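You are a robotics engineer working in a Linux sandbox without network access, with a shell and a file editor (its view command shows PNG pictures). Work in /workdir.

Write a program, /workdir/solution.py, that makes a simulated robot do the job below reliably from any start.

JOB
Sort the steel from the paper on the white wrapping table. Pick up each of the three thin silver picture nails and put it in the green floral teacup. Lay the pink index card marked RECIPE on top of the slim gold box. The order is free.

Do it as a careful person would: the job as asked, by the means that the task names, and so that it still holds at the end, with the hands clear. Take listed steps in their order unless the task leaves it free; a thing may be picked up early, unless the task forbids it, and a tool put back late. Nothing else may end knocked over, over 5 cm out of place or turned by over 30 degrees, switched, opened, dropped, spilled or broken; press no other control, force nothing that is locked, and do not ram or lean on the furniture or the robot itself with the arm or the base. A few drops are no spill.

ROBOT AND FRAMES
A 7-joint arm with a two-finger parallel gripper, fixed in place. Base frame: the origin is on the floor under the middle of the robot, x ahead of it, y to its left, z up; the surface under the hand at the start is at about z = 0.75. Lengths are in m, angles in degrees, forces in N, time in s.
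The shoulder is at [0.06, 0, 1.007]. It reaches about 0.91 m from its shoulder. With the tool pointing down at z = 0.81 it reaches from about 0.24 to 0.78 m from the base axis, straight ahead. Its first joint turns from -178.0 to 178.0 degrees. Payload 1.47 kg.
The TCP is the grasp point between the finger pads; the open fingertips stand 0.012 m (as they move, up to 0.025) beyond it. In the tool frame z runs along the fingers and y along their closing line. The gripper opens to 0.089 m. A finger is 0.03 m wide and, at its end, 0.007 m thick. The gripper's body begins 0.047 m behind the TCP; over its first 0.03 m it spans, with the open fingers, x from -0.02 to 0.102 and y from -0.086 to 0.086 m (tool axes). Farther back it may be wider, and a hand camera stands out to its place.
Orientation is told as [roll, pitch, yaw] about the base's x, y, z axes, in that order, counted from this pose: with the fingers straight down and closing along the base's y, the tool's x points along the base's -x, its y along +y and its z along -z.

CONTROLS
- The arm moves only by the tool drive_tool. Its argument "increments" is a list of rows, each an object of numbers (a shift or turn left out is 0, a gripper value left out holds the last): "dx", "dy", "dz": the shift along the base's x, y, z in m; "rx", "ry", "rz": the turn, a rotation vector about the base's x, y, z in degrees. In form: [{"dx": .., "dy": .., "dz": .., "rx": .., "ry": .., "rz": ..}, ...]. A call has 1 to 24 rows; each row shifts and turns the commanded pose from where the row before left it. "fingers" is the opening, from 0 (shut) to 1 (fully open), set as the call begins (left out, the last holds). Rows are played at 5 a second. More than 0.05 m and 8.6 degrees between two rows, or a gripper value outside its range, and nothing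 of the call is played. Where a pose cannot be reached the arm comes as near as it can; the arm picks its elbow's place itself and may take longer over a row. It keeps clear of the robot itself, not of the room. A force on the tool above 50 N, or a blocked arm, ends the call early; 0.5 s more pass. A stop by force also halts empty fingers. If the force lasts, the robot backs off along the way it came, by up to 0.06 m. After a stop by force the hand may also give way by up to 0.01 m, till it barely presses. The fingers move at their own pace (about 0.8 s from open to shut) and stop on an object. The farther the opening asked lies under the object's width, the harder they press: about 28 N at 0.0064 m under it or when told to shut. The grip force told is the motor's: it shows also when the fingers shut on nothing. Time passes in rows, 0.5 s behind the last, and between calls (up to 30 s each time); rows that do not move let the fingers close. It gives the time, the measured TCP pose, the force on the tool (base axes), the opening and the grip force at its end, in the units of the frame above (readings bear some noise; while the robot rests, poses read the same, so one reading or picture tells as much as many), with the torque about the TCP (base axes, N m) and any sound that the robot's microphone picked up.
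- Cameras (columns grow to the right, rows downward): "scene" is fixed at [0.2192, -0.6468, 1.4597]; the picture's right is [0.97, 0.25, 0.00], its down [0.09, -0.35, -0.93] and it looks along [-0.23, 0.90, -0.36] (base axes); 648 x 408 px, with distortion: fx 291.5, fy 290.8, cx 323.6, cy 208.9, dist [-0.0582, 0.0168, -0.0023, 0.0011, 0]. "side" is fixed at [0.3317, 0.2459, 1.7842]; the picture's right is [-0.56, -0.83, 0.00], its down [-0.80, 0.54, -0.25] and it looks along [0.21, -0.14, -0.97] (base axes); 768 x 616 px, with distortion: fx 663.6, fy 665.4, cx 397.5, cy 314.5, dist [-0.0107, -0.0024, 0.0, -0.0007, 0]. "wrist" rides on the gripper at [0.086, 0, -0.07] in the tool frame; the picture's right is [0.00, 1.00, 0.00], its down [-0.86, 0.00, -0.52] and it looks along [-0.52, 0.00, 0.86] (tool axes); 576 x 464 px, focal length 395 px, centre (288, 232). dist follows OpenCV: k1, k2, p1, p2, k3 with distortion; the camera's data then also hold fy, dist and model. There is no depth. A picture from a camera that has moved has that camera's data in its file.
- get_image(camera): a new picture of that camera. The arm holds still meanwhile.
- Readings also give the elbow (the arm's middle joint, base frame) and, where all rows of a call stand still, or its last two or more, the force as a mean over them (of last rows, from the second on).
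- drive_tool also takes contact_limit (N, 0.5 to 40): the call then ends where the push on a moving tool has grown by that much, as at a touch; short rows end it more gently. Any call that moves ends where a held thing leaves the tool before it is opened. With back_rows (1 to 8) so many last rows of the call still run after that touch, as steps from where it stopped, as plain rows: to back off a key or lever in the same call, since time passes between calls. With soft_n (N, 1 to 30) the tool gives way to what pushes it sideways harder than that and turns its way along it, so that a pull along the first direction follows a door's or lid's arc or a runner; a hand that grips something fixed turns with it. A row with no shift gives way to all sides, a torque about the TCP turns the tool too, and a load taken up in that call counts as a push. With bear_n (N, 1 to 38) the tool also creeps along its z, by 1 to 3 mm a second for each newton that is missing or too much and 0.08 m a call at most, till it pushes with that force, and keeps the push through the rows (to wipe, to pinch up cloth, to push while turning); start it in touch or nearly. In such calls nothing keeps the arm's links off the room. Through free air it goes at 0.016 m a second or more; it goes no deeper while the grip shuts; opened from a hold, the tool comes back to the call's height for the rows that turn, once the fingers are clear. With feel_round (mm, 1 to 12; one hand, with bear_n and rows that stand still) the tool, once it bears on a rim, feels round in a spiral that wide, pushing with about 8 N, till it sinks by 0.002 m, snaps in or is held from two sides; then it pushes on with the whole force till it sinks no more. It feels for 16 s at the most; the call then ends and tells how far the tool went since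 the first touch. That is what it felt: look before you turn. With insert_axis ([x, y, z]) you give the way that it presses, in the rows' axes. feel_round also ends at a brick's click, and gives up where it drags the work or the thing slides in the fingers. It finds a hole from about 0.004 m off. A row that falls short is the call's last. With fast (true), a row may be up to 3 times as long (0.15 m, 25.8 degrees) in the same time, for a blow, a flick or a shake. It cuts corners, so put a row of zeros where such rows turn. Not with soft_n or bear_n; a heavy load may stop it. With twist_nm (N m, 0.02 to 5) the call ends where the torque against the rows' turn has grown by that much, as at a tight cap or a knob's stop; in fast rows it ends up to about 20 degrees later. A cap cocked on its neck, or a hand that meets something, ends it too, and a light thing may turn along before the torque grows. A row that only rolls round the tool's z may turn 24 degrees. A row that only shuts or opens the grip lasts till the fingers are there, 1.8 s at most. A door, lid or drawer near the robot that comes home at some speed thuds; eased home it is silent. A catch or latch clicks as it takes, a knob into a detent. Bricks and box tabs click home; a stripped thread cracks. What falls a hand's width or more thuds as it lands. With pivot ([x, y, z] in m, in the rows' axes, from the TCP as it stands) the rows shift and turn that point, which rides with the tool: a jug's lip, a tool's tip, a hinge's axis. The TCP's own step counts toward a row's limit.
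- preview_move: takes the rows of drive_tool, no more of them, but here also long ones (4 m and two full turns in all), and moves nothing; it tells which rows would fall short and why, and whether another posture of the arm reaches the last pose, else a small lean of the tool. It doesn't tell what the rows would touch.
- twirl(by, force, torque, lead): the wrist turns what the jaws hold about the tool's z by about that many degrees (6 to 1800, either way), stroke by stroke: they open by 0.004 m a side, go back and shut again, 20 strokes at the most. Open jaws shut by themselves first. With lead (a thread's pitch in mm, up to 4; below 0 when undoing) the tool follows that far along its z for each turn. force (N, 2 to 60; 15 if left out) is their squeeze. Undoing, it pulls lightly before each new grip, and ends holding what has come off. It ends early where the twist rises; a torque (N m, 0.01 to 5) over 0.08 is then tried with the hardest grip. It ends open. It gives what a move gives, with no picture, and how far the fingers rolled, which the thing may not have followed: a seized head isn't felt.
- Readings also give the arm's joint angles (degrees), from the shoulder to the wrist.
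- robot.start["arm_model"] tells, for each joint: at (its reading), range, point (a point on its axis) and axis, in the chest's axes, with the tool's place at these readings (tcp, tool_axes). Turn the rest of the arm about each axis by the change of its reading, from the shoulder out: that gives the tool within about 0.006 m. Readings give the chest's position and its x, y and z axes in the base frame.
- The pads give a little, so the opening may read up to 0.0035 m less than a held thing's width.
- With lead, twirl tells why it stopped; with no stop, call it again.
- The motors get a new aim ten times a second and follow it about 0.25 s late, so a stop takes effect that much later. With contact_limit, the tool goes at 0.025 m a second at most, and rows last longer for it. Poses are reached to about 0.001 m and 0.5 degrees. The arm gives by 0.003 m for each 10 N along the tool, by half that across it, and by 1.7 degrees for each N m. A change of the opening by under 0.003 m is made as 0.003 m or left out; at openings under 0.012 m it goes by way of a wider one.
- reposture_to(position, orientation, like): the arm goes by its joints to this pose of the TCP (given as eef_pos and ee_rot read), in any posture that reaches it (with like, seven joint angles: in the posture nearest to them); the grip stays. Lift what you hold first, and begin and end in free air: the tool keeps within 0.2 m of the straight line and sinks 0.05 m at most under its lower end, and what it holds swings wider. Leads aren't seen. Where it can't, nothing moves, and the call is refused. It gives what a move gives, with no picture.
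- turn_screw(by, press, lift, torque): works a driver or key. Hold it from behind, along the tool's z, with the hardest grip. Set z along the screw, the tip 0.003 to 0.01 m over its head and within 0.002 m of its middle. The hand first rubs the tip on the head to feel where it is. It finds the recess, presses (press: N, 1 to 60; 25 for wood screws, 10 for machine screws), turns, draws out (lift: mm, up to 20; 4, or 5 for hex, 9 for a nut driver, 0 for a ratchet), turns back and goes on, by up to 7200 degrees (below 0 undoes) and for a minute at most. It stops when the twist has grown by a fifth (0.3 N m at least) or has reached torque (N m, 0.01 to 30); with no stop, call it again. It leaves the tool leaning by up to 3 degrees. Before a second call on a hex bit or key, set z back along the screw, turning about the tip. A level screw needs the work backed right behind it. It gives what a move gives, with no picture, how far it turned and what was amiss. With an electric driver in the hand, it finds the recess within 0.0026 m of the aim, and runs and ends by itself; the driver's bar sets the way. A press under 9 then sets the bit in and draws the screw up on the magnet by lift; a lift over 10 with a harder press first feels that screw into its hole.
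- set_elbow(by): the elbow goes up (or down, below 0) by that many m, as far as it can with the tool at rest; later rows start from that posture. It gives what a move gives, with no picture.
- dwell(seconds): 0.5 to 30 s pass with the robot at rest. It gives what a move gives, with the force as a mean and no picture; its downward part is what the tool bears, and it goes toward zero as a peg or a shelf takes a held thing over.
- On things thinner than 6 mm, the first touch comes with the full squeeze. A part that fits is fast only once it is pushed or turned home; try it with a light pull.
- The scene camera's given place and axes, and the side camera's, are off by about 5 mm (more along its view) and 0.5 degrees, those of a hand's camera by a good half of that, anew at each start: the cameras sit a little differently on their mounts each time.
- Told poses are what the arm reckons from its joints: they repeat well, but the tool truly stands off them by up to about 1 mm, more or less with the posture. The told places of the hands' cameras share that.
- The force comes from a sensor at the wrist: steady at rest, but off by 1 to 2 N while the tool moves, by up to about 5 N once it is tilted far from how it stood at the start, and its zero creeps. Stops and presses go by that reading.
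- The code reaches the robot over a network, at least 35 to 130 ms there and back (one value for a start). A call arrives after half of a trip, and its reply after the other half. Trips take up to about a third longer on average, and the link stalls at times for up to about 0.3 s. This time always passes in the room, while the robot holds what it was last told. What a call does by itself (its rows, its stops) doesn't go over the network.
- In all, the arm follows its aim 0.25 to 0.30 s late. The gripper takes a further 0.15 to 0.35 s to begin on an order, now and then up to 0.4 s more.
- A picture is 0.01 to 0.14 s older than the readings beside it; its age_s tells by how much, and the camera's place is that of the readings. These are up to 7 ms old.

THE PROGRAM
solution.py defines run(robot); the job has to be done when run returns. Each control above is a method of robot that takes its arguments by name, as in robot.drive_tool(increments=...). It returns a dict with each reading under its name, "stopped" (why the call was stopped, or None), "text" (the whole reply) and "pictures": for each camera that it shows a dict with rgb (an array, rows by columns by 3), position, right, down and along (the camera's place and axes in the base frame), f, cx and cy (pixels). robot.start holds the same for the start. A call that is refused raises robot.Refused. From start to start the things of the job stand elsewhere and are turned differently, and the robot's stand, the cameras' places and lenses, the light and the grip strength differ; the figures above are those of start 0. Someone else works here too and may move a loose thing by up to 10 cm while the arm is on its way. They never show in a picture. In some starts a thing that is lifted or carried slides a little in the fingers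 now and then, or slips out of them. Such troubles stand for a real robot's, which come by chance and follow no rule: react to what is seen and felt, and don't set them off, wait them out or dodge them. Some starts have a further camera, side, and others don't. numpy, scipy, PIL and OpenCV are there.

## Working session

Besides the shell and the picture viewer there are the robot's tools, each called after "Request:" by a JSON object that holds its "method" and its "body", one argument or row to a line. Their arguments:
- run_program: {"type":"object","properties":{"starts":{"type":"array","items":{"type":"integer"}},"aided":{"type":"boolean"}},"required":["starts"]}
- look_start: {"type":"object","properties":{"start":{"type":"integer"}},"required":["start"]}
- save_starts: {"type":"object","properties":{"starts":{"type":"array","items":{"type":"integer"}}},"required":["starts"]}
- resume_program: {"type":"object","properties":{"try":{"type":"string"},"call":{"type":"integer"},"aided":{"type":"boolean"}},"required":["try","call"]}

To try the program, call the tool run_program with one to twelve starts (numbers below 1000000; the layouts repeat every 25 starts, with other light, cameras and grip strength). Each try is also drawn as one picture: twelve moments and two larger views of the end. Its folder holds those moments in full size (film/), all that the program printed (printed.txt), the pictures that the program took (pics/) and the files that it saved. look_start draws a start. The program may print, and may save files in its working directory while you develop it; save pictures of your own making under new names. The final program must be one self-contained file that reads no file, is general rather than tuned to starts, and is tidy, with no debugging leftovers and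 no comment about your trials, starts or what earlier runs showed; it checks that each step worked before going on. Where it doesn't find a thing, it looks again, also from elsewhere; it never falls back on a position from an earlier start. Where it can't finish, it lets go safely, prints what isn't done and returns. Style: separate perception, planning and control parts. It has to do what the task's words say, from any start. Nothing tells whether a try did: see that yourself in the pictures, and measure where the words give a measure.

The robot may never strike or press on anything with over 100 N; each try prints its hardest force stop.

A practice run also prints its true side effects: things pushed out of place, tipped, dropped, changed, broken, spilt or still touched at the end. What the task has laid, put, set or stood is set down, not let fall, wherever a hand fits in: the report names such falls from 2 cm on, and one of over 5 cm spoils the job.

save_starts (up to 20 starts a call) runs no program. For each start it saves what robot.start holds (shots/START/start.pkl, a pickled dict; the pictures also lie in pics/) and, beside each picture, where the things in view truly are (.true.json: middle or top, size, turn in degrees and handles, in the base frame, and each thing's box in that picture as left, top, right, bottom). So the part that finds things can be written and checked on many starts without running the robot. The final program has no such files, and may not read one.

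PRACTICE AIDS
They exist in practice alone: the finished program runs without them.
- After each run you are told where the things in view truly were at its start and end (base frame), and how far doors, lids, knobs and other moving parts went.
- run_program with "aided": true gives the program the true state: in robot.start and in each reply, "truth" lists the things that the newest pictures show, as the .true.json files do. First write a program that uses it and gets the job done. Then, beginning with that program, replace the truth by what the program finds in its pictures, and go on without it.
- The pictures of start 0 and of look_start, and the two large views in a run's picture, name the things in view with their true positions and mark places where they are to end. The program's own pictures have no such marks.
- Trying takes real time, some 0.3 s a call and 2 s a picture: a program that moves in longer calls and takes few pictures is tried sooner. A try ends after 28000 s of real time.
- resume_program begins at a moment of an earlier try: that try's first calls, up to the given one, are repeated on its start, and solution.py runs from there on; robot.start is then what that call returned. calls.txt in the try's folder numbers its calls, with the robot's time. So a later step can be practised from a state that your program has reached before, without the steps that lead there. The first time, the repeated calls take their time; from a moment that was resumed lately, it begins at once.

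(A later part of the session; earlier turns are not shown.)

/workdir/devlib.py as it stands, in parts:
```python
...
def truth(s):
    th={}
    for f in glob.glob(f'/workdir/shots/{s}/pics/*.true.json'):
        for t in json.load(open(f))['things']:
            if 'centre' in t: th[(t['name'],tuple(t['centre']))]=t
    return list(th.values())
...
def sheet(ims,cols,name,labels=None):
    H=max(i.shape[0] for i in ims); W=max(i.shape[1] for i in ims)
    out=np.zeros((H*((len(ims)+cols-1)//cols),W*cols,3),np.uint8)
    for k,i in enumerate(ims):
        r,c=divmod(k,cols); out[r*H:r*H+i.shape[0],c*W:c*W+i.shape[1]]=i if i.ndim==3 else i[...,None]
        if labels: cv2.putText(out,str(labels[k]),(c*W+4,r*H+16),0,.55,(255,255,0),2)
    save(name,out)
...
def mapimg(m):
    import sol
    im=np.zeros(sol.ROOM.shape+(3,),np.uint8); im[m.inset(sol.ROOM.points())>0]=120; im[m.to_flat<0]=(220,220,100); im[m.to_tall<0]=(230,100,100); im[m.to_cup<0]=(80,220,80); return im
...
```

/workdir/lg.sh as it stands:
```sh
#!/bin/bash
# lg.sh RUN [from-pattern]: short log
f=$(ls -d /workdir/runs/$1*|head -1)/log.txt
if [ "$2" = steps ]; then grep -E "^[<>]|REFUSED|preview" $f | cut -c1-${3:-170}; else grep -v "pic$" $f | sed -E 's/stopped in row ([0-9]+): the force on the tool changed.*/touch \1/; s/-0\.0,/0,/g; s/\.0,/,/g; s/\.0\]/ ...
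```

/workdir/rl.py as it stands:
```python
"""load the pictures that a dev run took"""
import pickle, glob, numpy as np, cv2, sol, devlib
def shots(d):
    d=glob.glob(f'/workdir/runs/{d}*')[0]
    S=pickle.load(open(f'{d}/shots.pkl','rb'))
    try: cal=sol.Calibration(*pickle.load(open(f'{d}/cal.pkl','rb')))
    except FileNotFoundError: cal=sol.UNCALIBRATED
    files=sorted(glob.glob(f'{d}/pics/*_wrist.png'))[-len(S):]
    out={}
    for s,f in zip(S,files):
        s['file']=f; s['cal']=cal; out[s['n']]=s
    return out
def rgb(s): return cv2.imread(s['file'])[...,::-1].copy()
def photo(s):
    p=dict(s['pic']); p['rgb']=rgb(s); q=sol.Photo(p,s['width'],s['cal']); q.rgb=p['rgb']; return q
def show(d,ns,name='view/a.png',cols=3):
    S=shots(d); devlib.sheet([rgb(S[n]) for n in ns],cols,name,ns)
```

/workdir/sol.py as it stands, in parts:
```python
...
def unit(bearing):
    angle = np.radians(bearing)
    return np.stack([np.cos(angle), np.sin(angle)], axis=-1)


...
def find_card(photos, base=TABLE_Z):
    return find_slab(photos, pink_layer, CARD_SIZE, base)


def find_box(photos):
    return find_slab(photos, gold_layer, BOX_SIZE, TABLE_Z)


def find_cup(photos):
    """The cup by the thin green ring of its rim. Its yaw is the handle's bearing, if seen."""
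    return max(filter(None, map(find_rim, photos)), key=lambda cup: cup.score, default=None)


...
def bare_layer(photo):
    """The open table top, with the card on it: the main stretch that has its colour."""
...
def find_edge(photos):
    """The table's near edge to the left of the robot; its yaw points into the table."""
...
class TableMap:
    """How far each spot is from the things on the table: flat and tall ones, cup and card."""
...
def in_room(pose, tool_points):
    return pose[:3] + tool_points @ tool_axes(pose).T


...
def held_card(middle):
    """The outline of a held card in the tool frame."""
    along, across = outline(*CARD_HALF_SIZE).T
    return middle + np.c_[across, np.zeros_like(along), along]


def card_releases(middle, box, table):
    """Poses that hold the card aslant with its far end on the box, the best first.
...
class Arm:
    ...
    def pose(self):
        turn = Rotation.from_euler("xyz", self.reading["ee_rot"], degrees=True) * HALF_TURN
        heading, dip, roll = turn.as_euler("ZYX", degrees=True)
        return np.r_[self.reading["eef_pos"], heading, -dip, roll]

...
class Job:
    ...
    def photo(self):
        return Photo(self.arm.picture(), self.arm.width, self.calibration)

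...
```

```bash
cd /workdir; cat devlib.py; ./lg.sh 015_start130 170 | sed -n 20,90p
```

```text
import numpy as np, cv2, pickle, json, glob
def project(p,P):
    d=P-np.array(p['position'])
    z=d@np.array(p['along']); x=d@np.array(p['right'])/z; y=d@np.array(p['down'])/z
    if 'dist' in p:
        k1,k2,p1,p2,k3=p['dist']; r=x*x+y*y
        g=1+k1*r+k2*r*r+k3*r**3
        x,y=x*g+2*p1*x*y+p2*(r+2*x*x), y*g+p1*(r+2*y*y)+2*p2*x*y
    u=p['cx']+p['f']*x; v=p['cy']+p.get('fy',p['f'])*y
    return np.stack([np.where(z>0,u,-1e3),np.where(z>0,v,-1e3)],-1)
def ortho(p,x0,x1,y0,y1,res,z=.75):
    xs=np.arange(x1,x0,-res); ys=np.arange(y1,y0,-res)
    P=np.stack(np.broadcast_arrays(xs[:,None],ys[None,:],z),-1)
    m=project(p,P).astype(np.float32)
    return cv2.remap(p['rgb'],m[...,0],m[...,1],cv2.INTER_CUBIC)
def start(s): return pickle.load(open(f'/workdir/shots/{s}/start.pkl','rb'))
def truth(s):
    th={}
    for f in glob.glob(f'/workdir/shots/{s}/pics/*.true.json'):
        for t in json.load(open(f))['things']:
            if 'centre' in t: th[(t['name'],tuple(t['centre']))]=t
    return list(th.values())
def save(name,rgb): cv2.imwrite(name,np.ascontiguousarray(rgb[...,::-1]))
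def load(run,name): 
    r=pickle.load(open(glob.glob(f'/workdir/runs/{run:03d}_*')[0]+f'/{name}.pkl','rb')); return r
def pic(run,name): 
    return list(load(run,name)['pictures'].values())[0]
def sheet(ims,cols,name,labels=None):
    H=max(i.shape[0] for i in ims); W=max(i.shape[1] for i in ims)
    out=np.zeros((H*((len(ims)+cols-1)//cols),W*cols,3),np.uint8)
    for k,i in enumerate(ims):
        r,c=divmod(k,cols); out[r*H:r*H+i.shape[0],c*W:c*W+i.shape[1]]=i if i.ndim==3 else i[...,None]
        if labels: cv2.putText(out,str(labels[k]),(c*W+4,r*H+16),0,.55,(255,255,0),2)
    save(name,out)
DATA=sorted(glob.glob('/workdir/runs/011_*'))
def shot(d,n):
    r=pickle.load(open(f'{d}/{n}_wrist.pkl','rb')); return r
def photos(d,names):
    import sol
    sv=[shot(d,'sv%d'%k) for k in range(8)]
    w=sol.calibrate([r['pictures']['wrist'] for r in sv])
    out=[]
    for n in names:
        try: r=shot(d,n)
        except FileNotFoundError: continue
        p=sol.Photo(r['pictures']['wrist'],r['gripper_width'],w); p.truth=r['truth']; p.name=d[-2:]+n; p.rgb=r['pictures']['wrist']['rgb']; p.white=w; out.append(p)
    return out
SV=['sv%d'%k for k in range(8)]
def rect(xy,yaw,L=.127,W=.076):
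    import sol
    return xy+(np.array([[1,1],[-1,1],[-1,-1],[1,-1]])*[L/2,W/2])@np.array([sol.unit(yaw),sol.unit(yaw+90)])
def mapimg(m):
    import sol
    im=np.zeros(sol.ROOM.shape+(3,),np.uint8); im[m.inset(sol.ROOM.points())>0]=120; im[m.to_flat<0]=(220,220,100); im[m.to_tall<0]=(230,100,100); im[m.to_cup<0]=(80,220,80); return im
def ix(xy):
    import sol
    return tuple(int(round(v)) for v in ((np.array(xy[:2])-sol.ROOM.low)/sol.ROOM.cell)[::-1])
24    t35 1 {'fingers': 0.0} [0.2991, 0.1995, 0.7756] [0, 0, -143] F [-0.1, -0.2, 0.4] w 0.0041 q [39, -5, 1, 161, 0, 24, 2]  
25    t36 4  [0.2994, 0.1998, 0.8057] [0, 0, -143] F [0, -0.4, 0.6] w 0.0041 q [39, -12, 1, 160, 0, 32, 2]  
< pick_nail ([0.299, 0.199, 0.775, 37.113, 0, 0], 0.28, [0, 0, 0.023])
> lower_into_cup [([0.299, 0.199], 37.1, 0.044, 0.068)]
> look_for ['cup']
26    t38 7  [0.3648, 0.172, 0.9154] [0, 31, -150] F [-0.1, -0.3, 0.4] w 0.0041 q [30, -39, -2, 172, -3, 16, 1]  
       T [('nail', [0.757, 0.147, 0.752], 162, 0), ('acup', [0.405, 0.195, 0.778], -153, 0), ('nail', [0.376, 0.178, 0.896], 30, 31), ('nail', [0.582, 0.085, 0.752], -80,
< look_for (([0.415, 0.202], None, 0.078, 0.055), ([0.282, 0.424], 16.9, 0.127, 0.964))
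29    t40 6  [0.4159, 0.2018, 0.8539] [0, 0, -150] F [-0.4, -0.4, 0.4] w 0.0041 q [32, -2, -3, 139, 0, 42, 0]  
       T [('nail', [0.757, 0.147, 0.752], 162, 0), ('acup', [0.405, 0.195, 0.778], -153, 0), ('nail', [0.417, 0.202, 0.831], 30, 0), ('nail', [0.582, 0.085, 0.752], -80, 
31    t43 12 {'contact_limit': 2.5} [0.4157, 0.2019, 0.7933] [0, 0, -150] F [-0.1, -0.2, 0.5] w 0.0041 q [32, 7, -2, 141, 0, 32, 0]  
       T [('nail', [0.757, 0.147, 0.752], 162, 0), ('acup', [0.405, 0.195, 0.778], -153, 0), ('nail', [0.416, 0.202, 0.77], 30, 0), ('nail', [0.582, 0.085, 0.752], -80, 0
33    t45 1 {'fingers': 0.17} [0.4159, 0.202, 0.7937] [0, 0, -151] F [0, -0.2, 0.5] w 0.0148 q [32, 7, -2, 141, 0, 32, 0]  
34    t46 5  [0.4153, 0.2018, 0.8542] [0, 0, -151] F [0.4, 0.2, 0.7] w 0.0148 q [32, -2, -2, 139, 0, 42, 0]  
> look_for ['cup']
35    t48 5 {'fingers': 1.0} [0.3664, 0.1734, 0.9151] [0, 31, -150] F [-0.4, -0.3, 0.7] w 0.0888 q [30, -38, -2, 172, -2, 15, 1]  
       T [('nail', [0.757, 0.147, 0.752], 162, 0), ('acup', [0.405, 0.195, 0.778], -153, 0), ('nail', [0.416, 0.202, 0.759], 30, 80), ('nail', [0.582, 0.085, 0.752], -80,
< look_for (([0.416, 0.202], 210, 0.078, 0.055), ([0.282, 0.424], 16.9, 0.127, 0.964))
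> look_for_nail [([0.759, 0.148], -18.9, 0.054, 0.068)]
37    t52 9  [0.7035, 0.1375, 0.9162] [0, 31, -168] F [-0.1, -0.1, 0.5] w 0.0888 q [20, 22, -8, 110, 9, 18, -7]  
       T [('nail', [0.757, 0.147, 0.752], 162, 0), ('acup', [0.405, 0.195, 0.778], -153, 0), ('nail', [0.416, 0.202, 0.759], 30, 80), ('nail', [0.582, 0.085, 0.752], -80,
< look_for_nail ([0.758, 0.148], -16.7, 0.056, 0.055)
> pick_nail [([0.758, 0.148], -16.7, 0.056, 0.055)]
40    t55 7 {'fingers': 0.28} [0.7687, 0.1446, 0.8077] [0, 10, 163] F [0, 0, 0.6] w 0.0248 q [22, 57, -16, 61, 10, 55, 26]  
41    t57 7 {'contact_limit': 3.0} [0.7682, 0.1444, 0.7783] [0, 10, 163] F [-0.6, -0.5, 1.5] w 0.0244 q [22, 59, -15, 62, 10, 52, 26] touch 7
42    t58 1 {'fingers': 0.0} [0.7682, 0.1444, 0.7783] [0, 10, 163] F [-0.2, -0.4, 0.5] w 0.0041 q [22, 59, -15, 62, 10, 52, 26]  
43    t60 4  [0.7683, 0.1441, 0.8081] [0, 10, 163] F [-0.3, 0.1, 0.5] w 0.0041 q [22, 56, -16, 62, 10, 54, 26]  
< pick_nail ([0.768, 0.145, 0.777, -16.709, 10, 0], 0.28, [-0.015, 0, 0.023])
> lower_into_cup [([0.758, 0.148], -16.7, 0.056, 0.055)]
> look_for ['cup']
44    t64 17  [0.3663, 0.1741, 0.9154] [0, 31, -151] F [-0.1, 0.2, 0.8] w 0.0041 q [42, -39, -20, 171, -30, 18, 20]  
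       T [('nail', [0.365, 0.173, 0.885], -150, 22), ('acup', [0.405, 0.195, 0.778], -153, 0), ('nail', [0.416, 0.202, 0.759], 30, 80), ('nail', [0.582, 0.085, 0.752], -8
< look_for (([0.416, 0.201], None, 0.078, 0.057), ([0.282, 0.424], 16.9, 0.127, 0.964))
47    t66 4  [0.4254, 0.2063, 0.8573] [0, 10, -151] F [-0.3, -0.2, 0.7] w 0.0041 q [60, -6, -31, 146, -7, 29, 5]  
       T [('nail', [0.415, 0.2, 0.829], -150, 2), ('acup', [0.405, 0.195, 0.778], -153, 0), ('nail', [0.416, 0.202, 0.759], 30, 80), ('nail', [0.582, 0.085, 0.752], -80, 
49    t69 12 {'contact_limit': 2.5} [0.426, 0.2058, 0.7956] [0, 10, -150] F [0, -0.1, 0.6] w 0.0041 q [59, 5, -29, 148, 8, 17, -6]  
       T [('nail', [0.415, 0.199, 0.768], -150, 2), ('acup', [0.405, 0.195, 0.778], -153, 0), ('nail', [0.416, 0.202, 0.759], 30, 80), ('nail', [0.582, 0.085, 0.752], -80
51    t70 1 {'fingers': 0.17} [0.4259, 0.2057, 0.7955] [0, 10, -150] F [0, 0, 0.7] w 0.0148 q [59, 5, -29, 148, 8, 17, -6]  
52    t72 5  [0.4257, 0.2059, 0.8559] [0, 10, -150] F [-0.4, -0.1, 0.5] w 0.0148 q [59, -6, -30, 146, -6, 29, 4]  
> look_for ['cup']
53    t74 3 {'fingers': 1.0} [0.3663, 0.1736, 0.9149] [0, 31, -150] F [-0.1, -0.2, 0.9] w 0.0888 q [42, -39, -20, 171, -33, 18, 22]  
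       T [('nail', [0.419, 0.2, 0.765], -158, 15), ('acup', [0.407, 0.196, 0.778], -157, 0), ('nail', [0.418, 0.201, 0.759], 26, 79), ('nail', [0.582, 0.085, 0.752], -80,
< look_for (([0.418, 0.201], 205, 0.078, 0.054), ([0.282, 0.424], 16.9, 0.127, 0.964))
> look_for_nail [([0.582, 0.087], -79.8, 0.076, 0.082)]
55    t76 5  [0.5271, 0.0776, 0.9167] [0, 31, -170] F [-0.3, 0.5, 0.7] w 0.0888 q [40, -11, -34, 149, -22, 10, 16]  
56    t77 reposture_to  [0.5276, 0.0776, 0.9162] [0, 31, -170] F [0.2, 0.2, 0.7] w 0.0888 q [10, -9, -1, 150, 2, 8, -2]  
       T [('nail', [0.419, 0.2, 0.765], -158, 15), ('acup', [0.407, 0.196, 0.778], -157, 0), ('nail', [0.418, 0.201, 0.759], 26, 79), ('nail', [0.582, 0.085, 0.752], -80,
< look_for_nail ([0.582, 0.085], -79.7, 0.076, 0.078)
> pick_nail [([0.582, 0.085], -79.7, 0.076, 0.078)]
59    t81 15 {'fingers': 0.28} [0.5865, 0.0666, 0.806] [0, 0, 100] F [-0.6, 0.3, 0.8] w 0.0252 q [-1, 24, 8, 114, -5, 43, 90]  
60    t84 8 {'contact_limit': 3.0} [0.5851, 0.0663, 0.7761] [0, 0, 100] F [-0.6, -0.4, 1.5] w 0.0252 q [0, 28, 8, 114, -6, 39, 91] touch 8
61    t85 1 {'fingers': 0.0} [0.585, 0.0663, 0.776] [0, 0, 100] F [-0.2, -0.3, 0.7] w 0.0041 q [0, 28, 8, 114, -6, 39, 91]  
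62    t86 4  [0.5851, 0.0668, 0.8058] [0, 0, 100] F [-0.3, 0.1, 0.3] w 0.0041 q [0, 24, 8, 114, -5, 42, 90]  
< pick_nail ([0.586, 0.067, 0.775, -79.708, 0, 0], 0.28, [-0.019, 0, 0.023])
> lower_into_cup [([0.582, 0.085], -79.7, 0.076, 0.078)]
> look_for ['cup']
63    t91 18  [0.3685, 0.1728, 0.9154] [0, 31, -151] F [-0.3, -0.1, 0.1] w 0.0041 q [32, -38, -4, 172, -6, 15, 4]  
       T [('nail', [0.419, 0.2, 0.765], -158, 15), ('acup', [0.407, 0.196, 0.778], -157, 0), ('nail', [0.418, 0.201, 0.759], 26, 79), ('nail', [0.365, 0.17, 0.886], 29, 3
< look_for (([0.418, 0.201], None, 0.078, 0.057), ([0.282, 0.424], 16.9, 0.127, 0.964))
66    t95 14  [0.4199, 0.1987, 0.8808] [0, 45, 119] F [-0.3, -0.1, 0.5] w 0.0041 q [34, 8, 16, 129, -47, 71, 138]  
       T [('nail', [0.419, 0.2, 0.765], -158, 15), ('acup', [0.407, 0.196, 0.778], -157, 0), ('nail', [0.418, 0.201, 0.759], 26, 79), ('nail', [0.421, 0.196, 0.85], -60, 
68    t98 12 {'contact_limit': 2.5} [0.4197, 0.1988, 0.8211] [0, 45, 120] F [-0.3, 0, 0.3] w 0.0041 q [35, 16, 15, 129, -51, 66, 145]  
       T [('nail', [0.419, 0.2, 0.765], -158, 15), ('acup', [0.407, 0.196, 0.778], -157, 0), ('nail', [0.418, 0.201, 0.759], 26, 79), ('nail', [0.421, 0.196, 0.79], -60, 
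70    t100 1 {'fingers': 0.17} [0.4197, 0.1987, 0.8212] [0, 45, 120] F [-0.3, 0, 0.4] w 0.0148 q [35, 16, 15, 129, -51, 66, 145]  
71    t101 5  [0.4191, 0.1983, 0.8811] [0, 45, 120] F [-0.4, 0.3, 0.5] w 0.0148 q [34, 8, 16, 129, -46, 71, 138]  
> look_for ['cup']
72    t104 13 {'fingers': 1.0} [0.3682, 0.1739, 0.916] [0, 31, -151] F [0, 0, 0.2] w 0.0888 q [51, -41, -32, 169, -46, 21, 31]  
73    t106 reposture_to  [0.3679, 0.174, 0.9157] [-1, 31, -151] F [0.2, 0.1, 0.5] w 0.0888 q [32, -38, -4, 172, -4, 15, 2]  
       T [('nail', [0.419, 0.2, 0.765], -158, 15), ('acup', [0.407, 0.196, 0.778], -157, 0), ('nail', [0.418, 0.201, 0.759], 26, 79), ('nail', [0.423, 0.194, 0.781], -55,
< look_for (([0.419, 0.201], 205, 0.078, 0.056), ([0.282, 0.424], 16.9, 0.127, 0.964))
> survey []
```

```bash
cd /workdir; ./lg.sh 015_start133 200 | tail -50; python3 -c "
import rl
S=rl.shots('015_start133'); print(sorted(S))"
```

```text
118    t174 6 {'fingers': 1.0} [0.2288, 0.3602, 0.9156] [0, 31, -115] F [-0.2, 0.6, 0.4] w 0.0883 q [76, -26, -16, 163, -22, 12, 16]  
       T [('nail', [0.449, 0.035, 0.765], 6, 3), ('acup', [0.449, 0.023, 0.778], -84, 0), ('nail', [0.449, 0.034, 0.76], 6, 3), ('nail', [0.448, 0.026, 0.781], 95, 45), ('card', [0.252, 0.412, 0.751],
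< look_for (([0.449, 0.036], 275, 0.078, 0.06), ([0.253, 0.412], 1.1, 0.127, 0.972))
> push [[181.113, 0.064, 0, 0.036]]
121    t177 12 {'fingers': 0.5} [0.3384, 0.4138, 0.8033] [0, 0, -179] F [0.3, 0.5, 0.4] w 0.0448 q [65, 19, -9, 122, 5, 39, 52]  
122    t179 7 {'contact_limit': 3.0} [0.3378, 0.4135, 0.7737] [0, 0, -179] F [0.4, -0.3, 1.1] w 0.0448 q [64, 23, -8, 122, 5, 35, 51] touch 7
123    t182 6 {'contact_limit': 10} [0.2956, 0.4133, 0.7737] [0, 0, -179] F [0.4, 0.4, -0.1] w 0.0448 q [68, 20, -7, 127, 4, 33, 56]  
124    t182 1  [0.3, 0.4139, 0.7782] [0, 0, -179] F [0, 0.2, -0.1] w 0.0448 q [67, 20, -7, 127, 4, 34, 56]  
> look_for ['card']
125    t184 4  [0.2994, 0.4131, 0.8564] [0, 0, -179] F [0, 0.5, -0.1] w 0.0448 q [68, 10, -8, 124, 2, 46, 58]  
126    t186 10 {'fingers': 1.0} [0.1967, 0.3593, 0.9148] [0, 31, -111] F [0.1, 0, 0] w 0.0887 q [80, -29, -15, 166, -23, 13, 16]  
       T [('nail', [0.449, 0.035, 0.765], 6, 3), ('acup', [0.449, 0.023, 0.778], -84, 0), ('nail', [0.449, 0.034, 0.76], 6, 3), ('nail', [0.448, 0.026, 0.781], 95, 45), ('card', [0.217, 0.411, 0.751],
< look_for (([0.449, 0.036], 275, 0.078, 0.06), ([0.218, 0.411], 1.3, 0.127, 0.972))
> take_card []
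128    t189 10 {'fingers': 0.35} [0.0984, 0.4089, 0.861] [55, 0, -89] F [-0.1, 0.2, 0] w 0.0308 q [81, 15, 30, 130, -60, 78, 57]  
       T [('nail', [0.449, 0.035, 0.765], 6, 3), ('acup', [0.449, 0.023, 0.778], -84, 0), ('nail', [0.449, 0.034, 0.76], 6, 3), ('nail', [0.448, 0.026, 0.781], 95, 45), ('card', [0.217, 0.411, 0.751],
130    t191 5  [0.098, 0.4088, 0.8212] [90, 0, -88] F [-0.3, 0.2, 0.2] w 0.0308 q [100, 46, 21, 115, -72, 111, 76]  
131    t193 4  [0.0981, 0.4089, 0.7508] [90, 0, -89] F [0, -0.1, -0.1] w 0.0308 q [101, 57, 19, 108, -74, 110, 80]  
132    t195 10 {'contact_limit': 3.0} [0.1483, 0.4094, 0.7507] [90, 0, -89] F [-0.3, 0.3, 0.4] w 0.0304 q [97, 55, 16, 113, -78, 106, 80]  
133    t197 1 {'fingers': 0.0} [0.1484, 0.4095, 0.751] [90, 0, -89] F [-0.2, 0.1, 1.5] w 0.0025 q [97, 55, 16, 113, -78, 106, 80]  
134    t198 5  [0.1485, 0.4094, 0.7909] [90, 0, -89] F [-0.2, 0.2, 0] w 0.0025 q [96, 48, 17, 118, -77, 106, 77]  
< take_card ([0.148, 0.41, 0.751, 91.286, 0, -90], [0, 0, 0.07])
> lower_onto_box []
136    t204 24  [0.5836, 0.2542, 0.8745] [71, 0, -128] F [-0.1, 0.2, 0] w 0.0025 q [49, 32, -3, 109, -80, 71, 48]  
137    t207 10  [0.7109, 0.0434, 0.8713] [63, 0, -145] F [-1.3, 2, 3.4] w 0.0032 q [28, 37, -11, 98, -74, 56, 36]  
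> box_in_place []
       T [('nail', [0.449, 0.035, 0.765], 6, 3), ('acup', [0.449, 0.023, 0.778], -84, 0), ('nail', [0.449, 0.034, 0.76], 6, 3), ('nail', [0.448, 0.026, 0.781], 95, 45), ('card', [0.747, -0.009, 0.847]
< box_in_place (True, ([0.746, -0.008], -55, 0.125, 0.861))
139    t208 9 {'contact_limit': 2.0} [0.7108, 0.0432, 0.8696] [63, 0, -145] F [-0.5, 0.9, 3.1] w 0.0032 q [28, 38, -11, 98, -74, 56, 37] touch 3
141    t210 3  [0.7065, 0.0474, 0.8709] [62, 0, -145] F [-0.9, 1.2, 4.1] w 0.0036 q [28, 37, -11, 98, -74, 56, 37]  
> box_in_place []
       T [('nail', [0.449, 0.035, 0.765], 6, 3), ('acup', [0.449, 0.023, 0.778], -84, 0), ('nail', [0.449, 0.034, 0.76], 6, 3), ('nail', [0.448, 0.026, 0.781], 95, 45), ('card', [0.743, -0.006, 0.846]
< box_in_place (True, ([0.746, -0.008], -55, 0.125, 0.861))
143    t211 8 {'contact_limit': 2.0} [0.7071, 0.0455, 0.8709] [62, 0, -145] F [0, 0, 3.3] w 0.0036 q [28, 37, -11, 98, -74, 56, 36] touch 2
145    t212 3  [0.703, 0.0391, 0.8676] [61, 0, -145] F [-0.8, 1.6, 0.3] w 0.0025 q [27, 36, -11, 100, -74, 54, 37]  
> box_in_place []
       T [('nail', [0.449, 0.035, 0.765], 6, 3), ('acup', [0.449, 0.023, 0.778], -84, 0), ('nail', [0.449, 0.034, 0.76], 6, 3), ('nail', [0.448, 0.026, 0.781], 95, 45), ('card', [0.737, -0.011, 0.834]
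< box_in_place (True, ([0.746, -0.008], -55, 0.125, 0.861))
147    t215 8 {'contact_limit': 2.0} [0.7054, 0.0378, 0.8287] [62, 0, -144] F [-0.3, 0.3, 0.1] w 0.0025 q [28, 41, -12, 99, -77, 53, 42]  
148    t216 1 {'fingers': 0.3} [0.7054, 0.0379, 0.8287] [62, 0, -144] F [-0.1, 0.4, 0.1] w 0.0268 q [28, 41, -12, 99, -77, 53, 42]  
149    t218 1 {'fingers': 0.6} [0.7054, 0.0379, 0.8287] [62, 0, -144] F [-0.1, 0.2, 0.2] w 0.0528 q [28, 41, -12, 99, -77, 53, 42]  
150    t219 1 {'fingers': 1.0} [0.7054, 0.0379, 0.8287] [62, 0, -144] F [-0.2, 0, -0.2] w 0.0887 q [28, 41, -12, 99, -77, 53, 42]  
151    t221 5  [0.6822, 0.0707, 0.8287] [62, 0, -144] F [0, 0.1, -0.1] w 0.0887 q [31, 39, -10, 101, -75, 56, 44]  
< lower_onto_box ([0.746, -0.008], -55, 0.125, 0.861)
> check_card []
> look_for ['card']
152    t224 13  [0.6892, -0.007, 0.9161] [0, 31, 180] F [-0.4, 0.6, 0.3] w 0.0887 q [-12, 18, 11, 116, -10, 16, 7]  
       T [('nail', [0.449, 0.035, 0.765], 6, 3), ('acup', [0.449, 0.023, 0.778], -84, 0), ('nail', [0.449, 0.034, 0.76], 6, 3), ('nail', [0.448, 0.026, 0.781], 95, 45), ('card', [0.735, -0.004, 0.767]
< look_for (([0.449, 0.036], 275, 0.078, 0.06), ([0.734, -0.005], -53.9, 0.127, 0.878))
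> recover []
[3, 5, 7, 9, 12, 14, 16, 18, 20, 27, 30, 32, 36, 38, 45, 48, 50, 54, 56, 63, 66, 68, 72, 74, 76, 78, 81, 84, 86, 88, 91, 93, 101, 103, 111, 119, 127, 129, 138, 142, 146, 153]
```

```bash
cd /workdir; python3 -c "
import rl,devlib
rl.show('015_start133',[14,16,88,138,146,153])
for t in devlib.truth(8): print(t['name'],t['centre'],t.get('size'),t.get('yaw'))
"; cat t_carry.py; ls runs/015_start133*; ls runs/015_start133*/film
```

```text
picture nail [0.417, 0.272, 0.752] [0.05, 0.004, 0.005] 63.0
floral teacup [0.449, 0.023, 0.778] [0.108, 0.08, 0.056] -84.0
picture nail [0.372, 0.109, 0.752] [0.042, 0.004, 0.005] -55.0
picture nail [0.354, -0.016, 0.752] [0.075, 0.004, 0.005] 158.0
index card [0.265, 0.313, 0.751] [0.127, 0.076, 0.002] -146.0
slim gold box [0.745, -0.007, 0.758] [0.125, 0.06, 0.016] -54.0
pack of paper napkins [0.712, -0.301, 0.889] [0.16, 0.19, 0.022] -115.0
ballpoint pen [0.701, -0.134, 0.833] [0.136, 0.01, 0.011] -52.0
glue blister card [0.645, -0.452, 0.886] [0.075, 0.115, 0.017] -116.0
import rl,sol,numpy as np,cv2,devlib
from sol import *
S=rl.shots('012_start100'); ph=[rl.photo(S[n]) for n in (78,80,82,84,86,88,90,92)]
edge=find_edge(ph); cup=find_cup(ph); box=find_box(ph); T=TableMap(ph,edge,cup,box,None)
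mid=np.array([0,0,.059]); pose=card_releases(mid,box,T)[0].pose; print(pose)
load=mid+box_corners(*np.outer([-.5,.5],[CARD_SIZE[1],CARD_SIZE[2],CARD_SIZE[0]]))
hull=np.vstack([hand_hull(0),load])
im=cv2.resize(devlib.mapimg(T),None,fx=3,fy=3,interpolation=0)
for dz in (0,.04,.08,.12):
    P=in_room(raised(pose,dz),hull); c=T.clearance(P); print(dz,c.min(),hull[c.argmin()],P[c.argmin()])
for p in in_room(pose,hull): cv2.circle(im,tuple(3*np.array(devlib.ix(p))),2,(0,0,255),-1)
devlib.save('view/a.png',im[::-1,::-1])
import time
st=np.array([0.198,0.422,0.791,84.7,0,-90]); t=time.time()
path=carrying_route(st,raised(pose,.04),T,hand_hull(0),load); print(time.time()-t,len(path)); np.set_printoptions(precision=3,suppress=True,linewidth=200)
for p in path[::3]: print(p,in_room(p,load).mean(0))
t=time.time(); P=card_drags(Item(np.array([.758,.201]),-67,.127,1),T); print(time.time()-t,P[0].pose)
for a in ([.4,.1,1,30,20,0],[.4,.1,1,100,0,-62]):
    e=Rotation.from_matrix(tool_axes(np.array(a))*[-1,1,-1]).as_euler('xyz',degrees=True); print(e,(Rotation.from_euler("xyz", e, degrees=True) * HALF_TURN).as_euler('ZYX',degrees=True))
cal.pkl
calls.txt
film
film.png
log.txt
pics
printed.txt
shots.pkl
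solution.py
00_0s.png
01_19s.png
02_37s.png
03_55s.png
04_66s.png
05_86s.png
06_99s.png
07_118s.png
08_138s.png
09_170s.png
10_189s.png
11_224s.png
```

View /workdir/view/a.png

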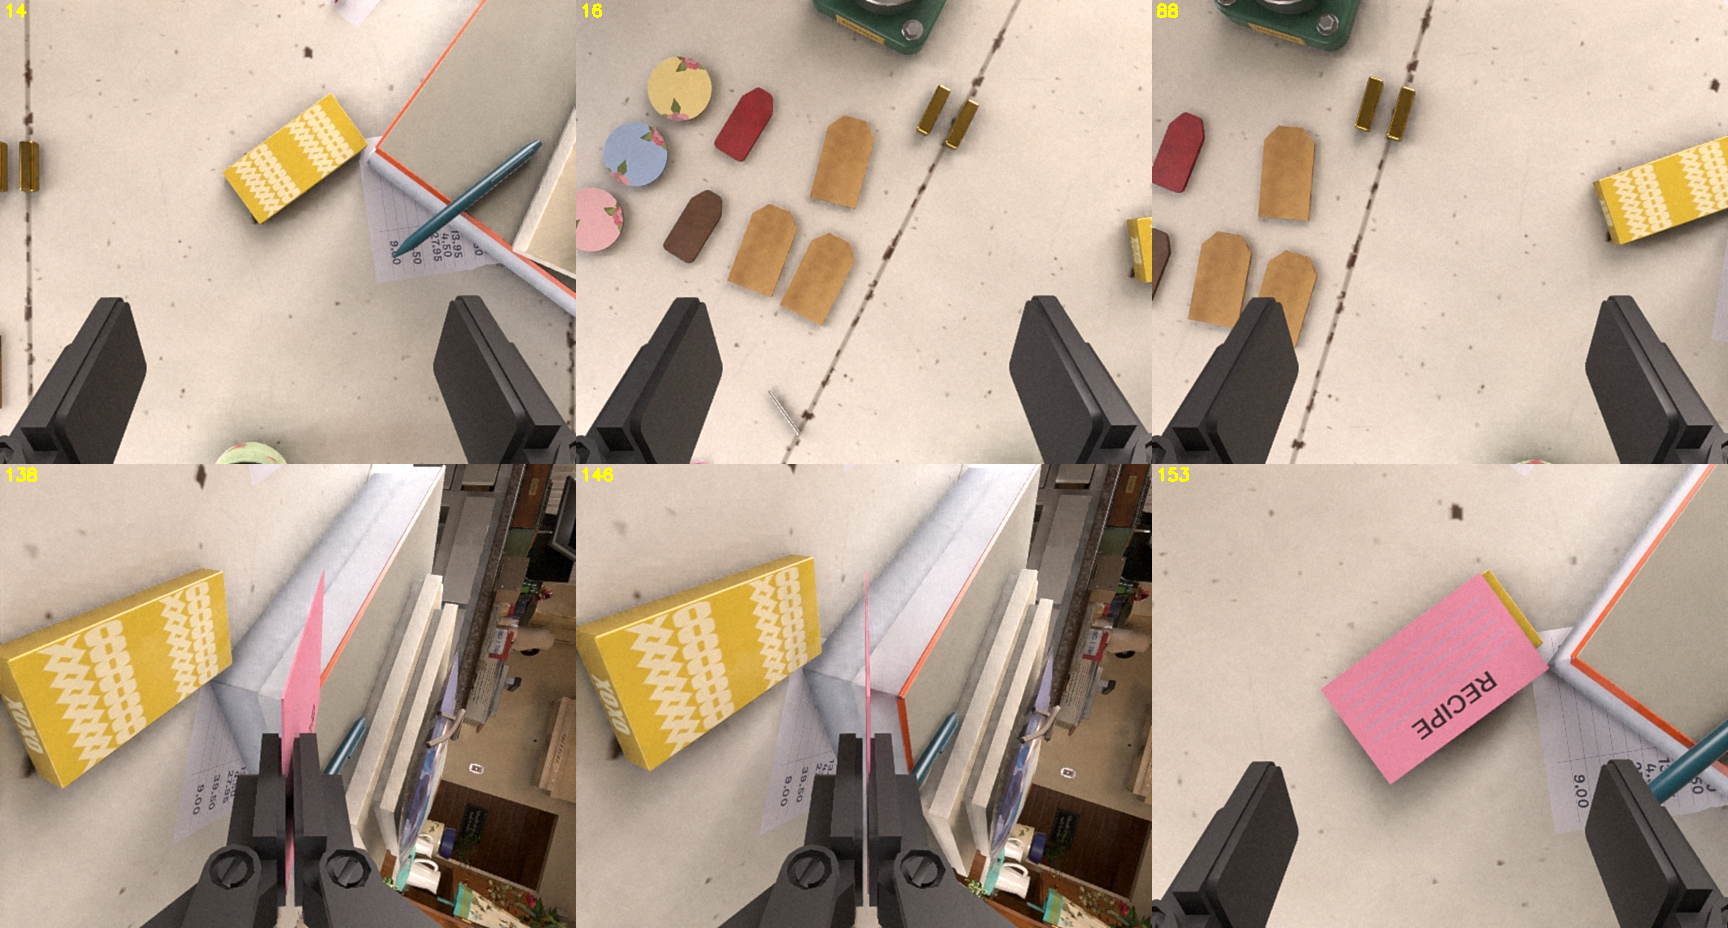

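```bash
cd /workdir; cat > t_map.py <<'EOF'
import rl,sol,numpy as np,cv2,devlib,sys,re,glob
from sol import *
def surveys(run):
    f=glob.glob(f'runs/{run}*')[0]+'/log.txt'; out=[]; cur=None
    for l in open(f):
        if l.startswith('> survey'): cur=[]
        elif l.startswith('< survey'): out.append(cur); cur=None
        elif cur is not None and l.rstrip().endswith('pic'): cur.append(int(l.split()[0]))
    return out
def table(run,k=-1):
    S=rl.shots(run); ph=[rl.photo(S[n]) for n in surveys(run)[k]]
    edge=find_edge(ph); cup=find_cup(ph); box=find_box(ph); card=find_card(ph)
    return TableMap(ph,edge,cup,box,card),ph,cup,box,card
if __name__=='__main__':
    ims=[]
    for run in sys.argv[1:]:
        T,ph,cup,box,card=table(run)
        mid=np.array([0,0,.07]); pose=card_releases(mid,box,T)[0].pose
        c=in_room(pose,mid[None])[0]; d=c[:2]-box.xy
        print(run,np.round(pose,3),'back/aside',np.round([-d@unit(pose[3]-90),d@unit(pose[3])],3))
        im=cv2.resize(devlib.mapimg(T),None,fx=6,fy=6,interpolation=0)
        for p in in_room(pose,np.vstack([held_card(mid)])): cv2.circle(im,tuple(6*np.array(devlib.ix(p))+3),2,(0,0,255),-1)
        x,y=6*np.array(devlib.ix(box.xy)); im=np.pad(im,((300,300),(300,300),(0,0)))
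        ims.append(im[y+300-200:y+300+200,x+300-220:x+300+180][::-1,::-1])
    devlib.sheet(ims,4,'view/a.png',[r[-3:] for r in sys.argv[1:]])
EOF
python3 t_map.py 015_start1{25,26,27,28,29,30,31,32,33,34,35,36}
```

```text
015_start125 [  0.76    0.098   0.83   36.863   0.    -62.   ] back/aside [0.006 0.007]
015_start126 [  0.76    0.101   0.83   37.322   0.    -62.   ] back/aside [0.006 0.007]
015_start127 [  0.713   0.202   0.83   35.385   0.    -62.   ] back/aside [0.006 0.007]
015_start128 [  0.71    0.257   0.83   35.664   0.    -62.   ] back/aside [0.012 0.007]
015_start129 [ 7.580e-01  5.400e-02  8.300e-01  3.629e+01  0.000e+00 -6.200e+01] back/aside [0.012 0.007]
015_start130 [  0.71    0.103   0.83   36.884   0.    -62.   ] back/aside [0.006 0.007]
015_start131 [ 7.5700e-01  5.4000e-02  8.3000e-01  3.5364e+01  0.0000e+00 -6.2000e+01] back/aside [0.012 0.007]
015_start132 [ 7.5900e-01  5.6000e-02  8.3000e-01  3.6166e+01  0.0000e+00 -6.2000e+01] back/aside [0.012 0.007]
015_start133 [ 7.1000e-01  4.2000e-02  8.3000e-01  3.5024e+01  0.0000e+00 -6.2000e+01] back/aside [0. 0.]
015_start134 [  0.758   0.106   0.83   36.806   0.    -62.   ] back/aside [0.012 0.007]
015_start135 [  0.716   0.199   0.83   37.368   0.    -62.   ] back/aside [0.    0.007]
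015_start136 [  0.71    0.142   0.83   35.916   0.    -62.   ] back/aside [0. 0.]
```

View /workdir/view/a.png

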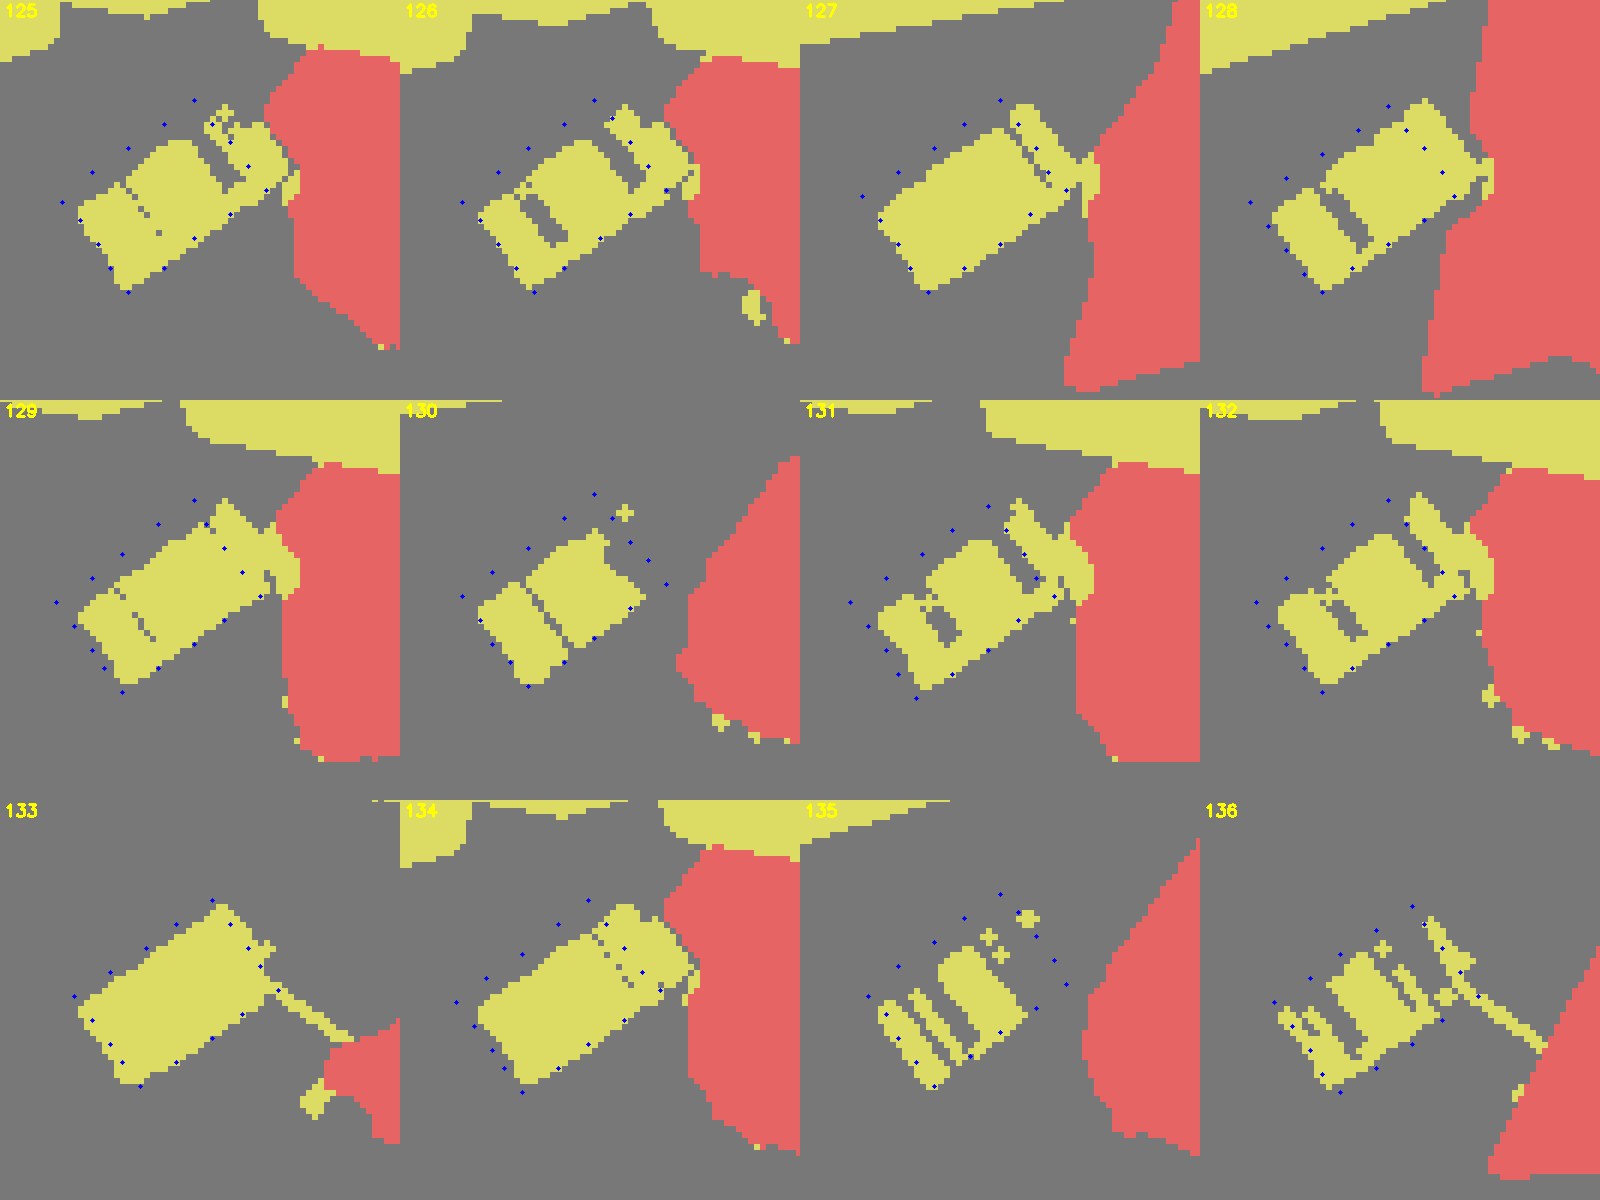

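```bash
cd /workdir; cat > t_bare.py <<'EOF'
import rl,sol,numpy as np,cv2,devlib,sys
from sol import *
from t_map import surveys
ims=[];lab=[]
for run in sys.argv[1:]:
    S=rl.shots(run)
    for i in (3,4,5):
        n=surveys(run)[-1][i]; p=rl.photo(S[n]); b=bare_layer(p)>0.5
        im=p.rgb.copy(); im[b]=(im[b]*[.6,1,.6]).astype(np.uint8); ims.append(im); lab.append(f'{run[-3:]} {n}')
devlib.sheet(ims,3,'view/a.png',lab)
EOF
python3 t_bare.py 015_start1{30,33,36}
```

```text
(no output)
```

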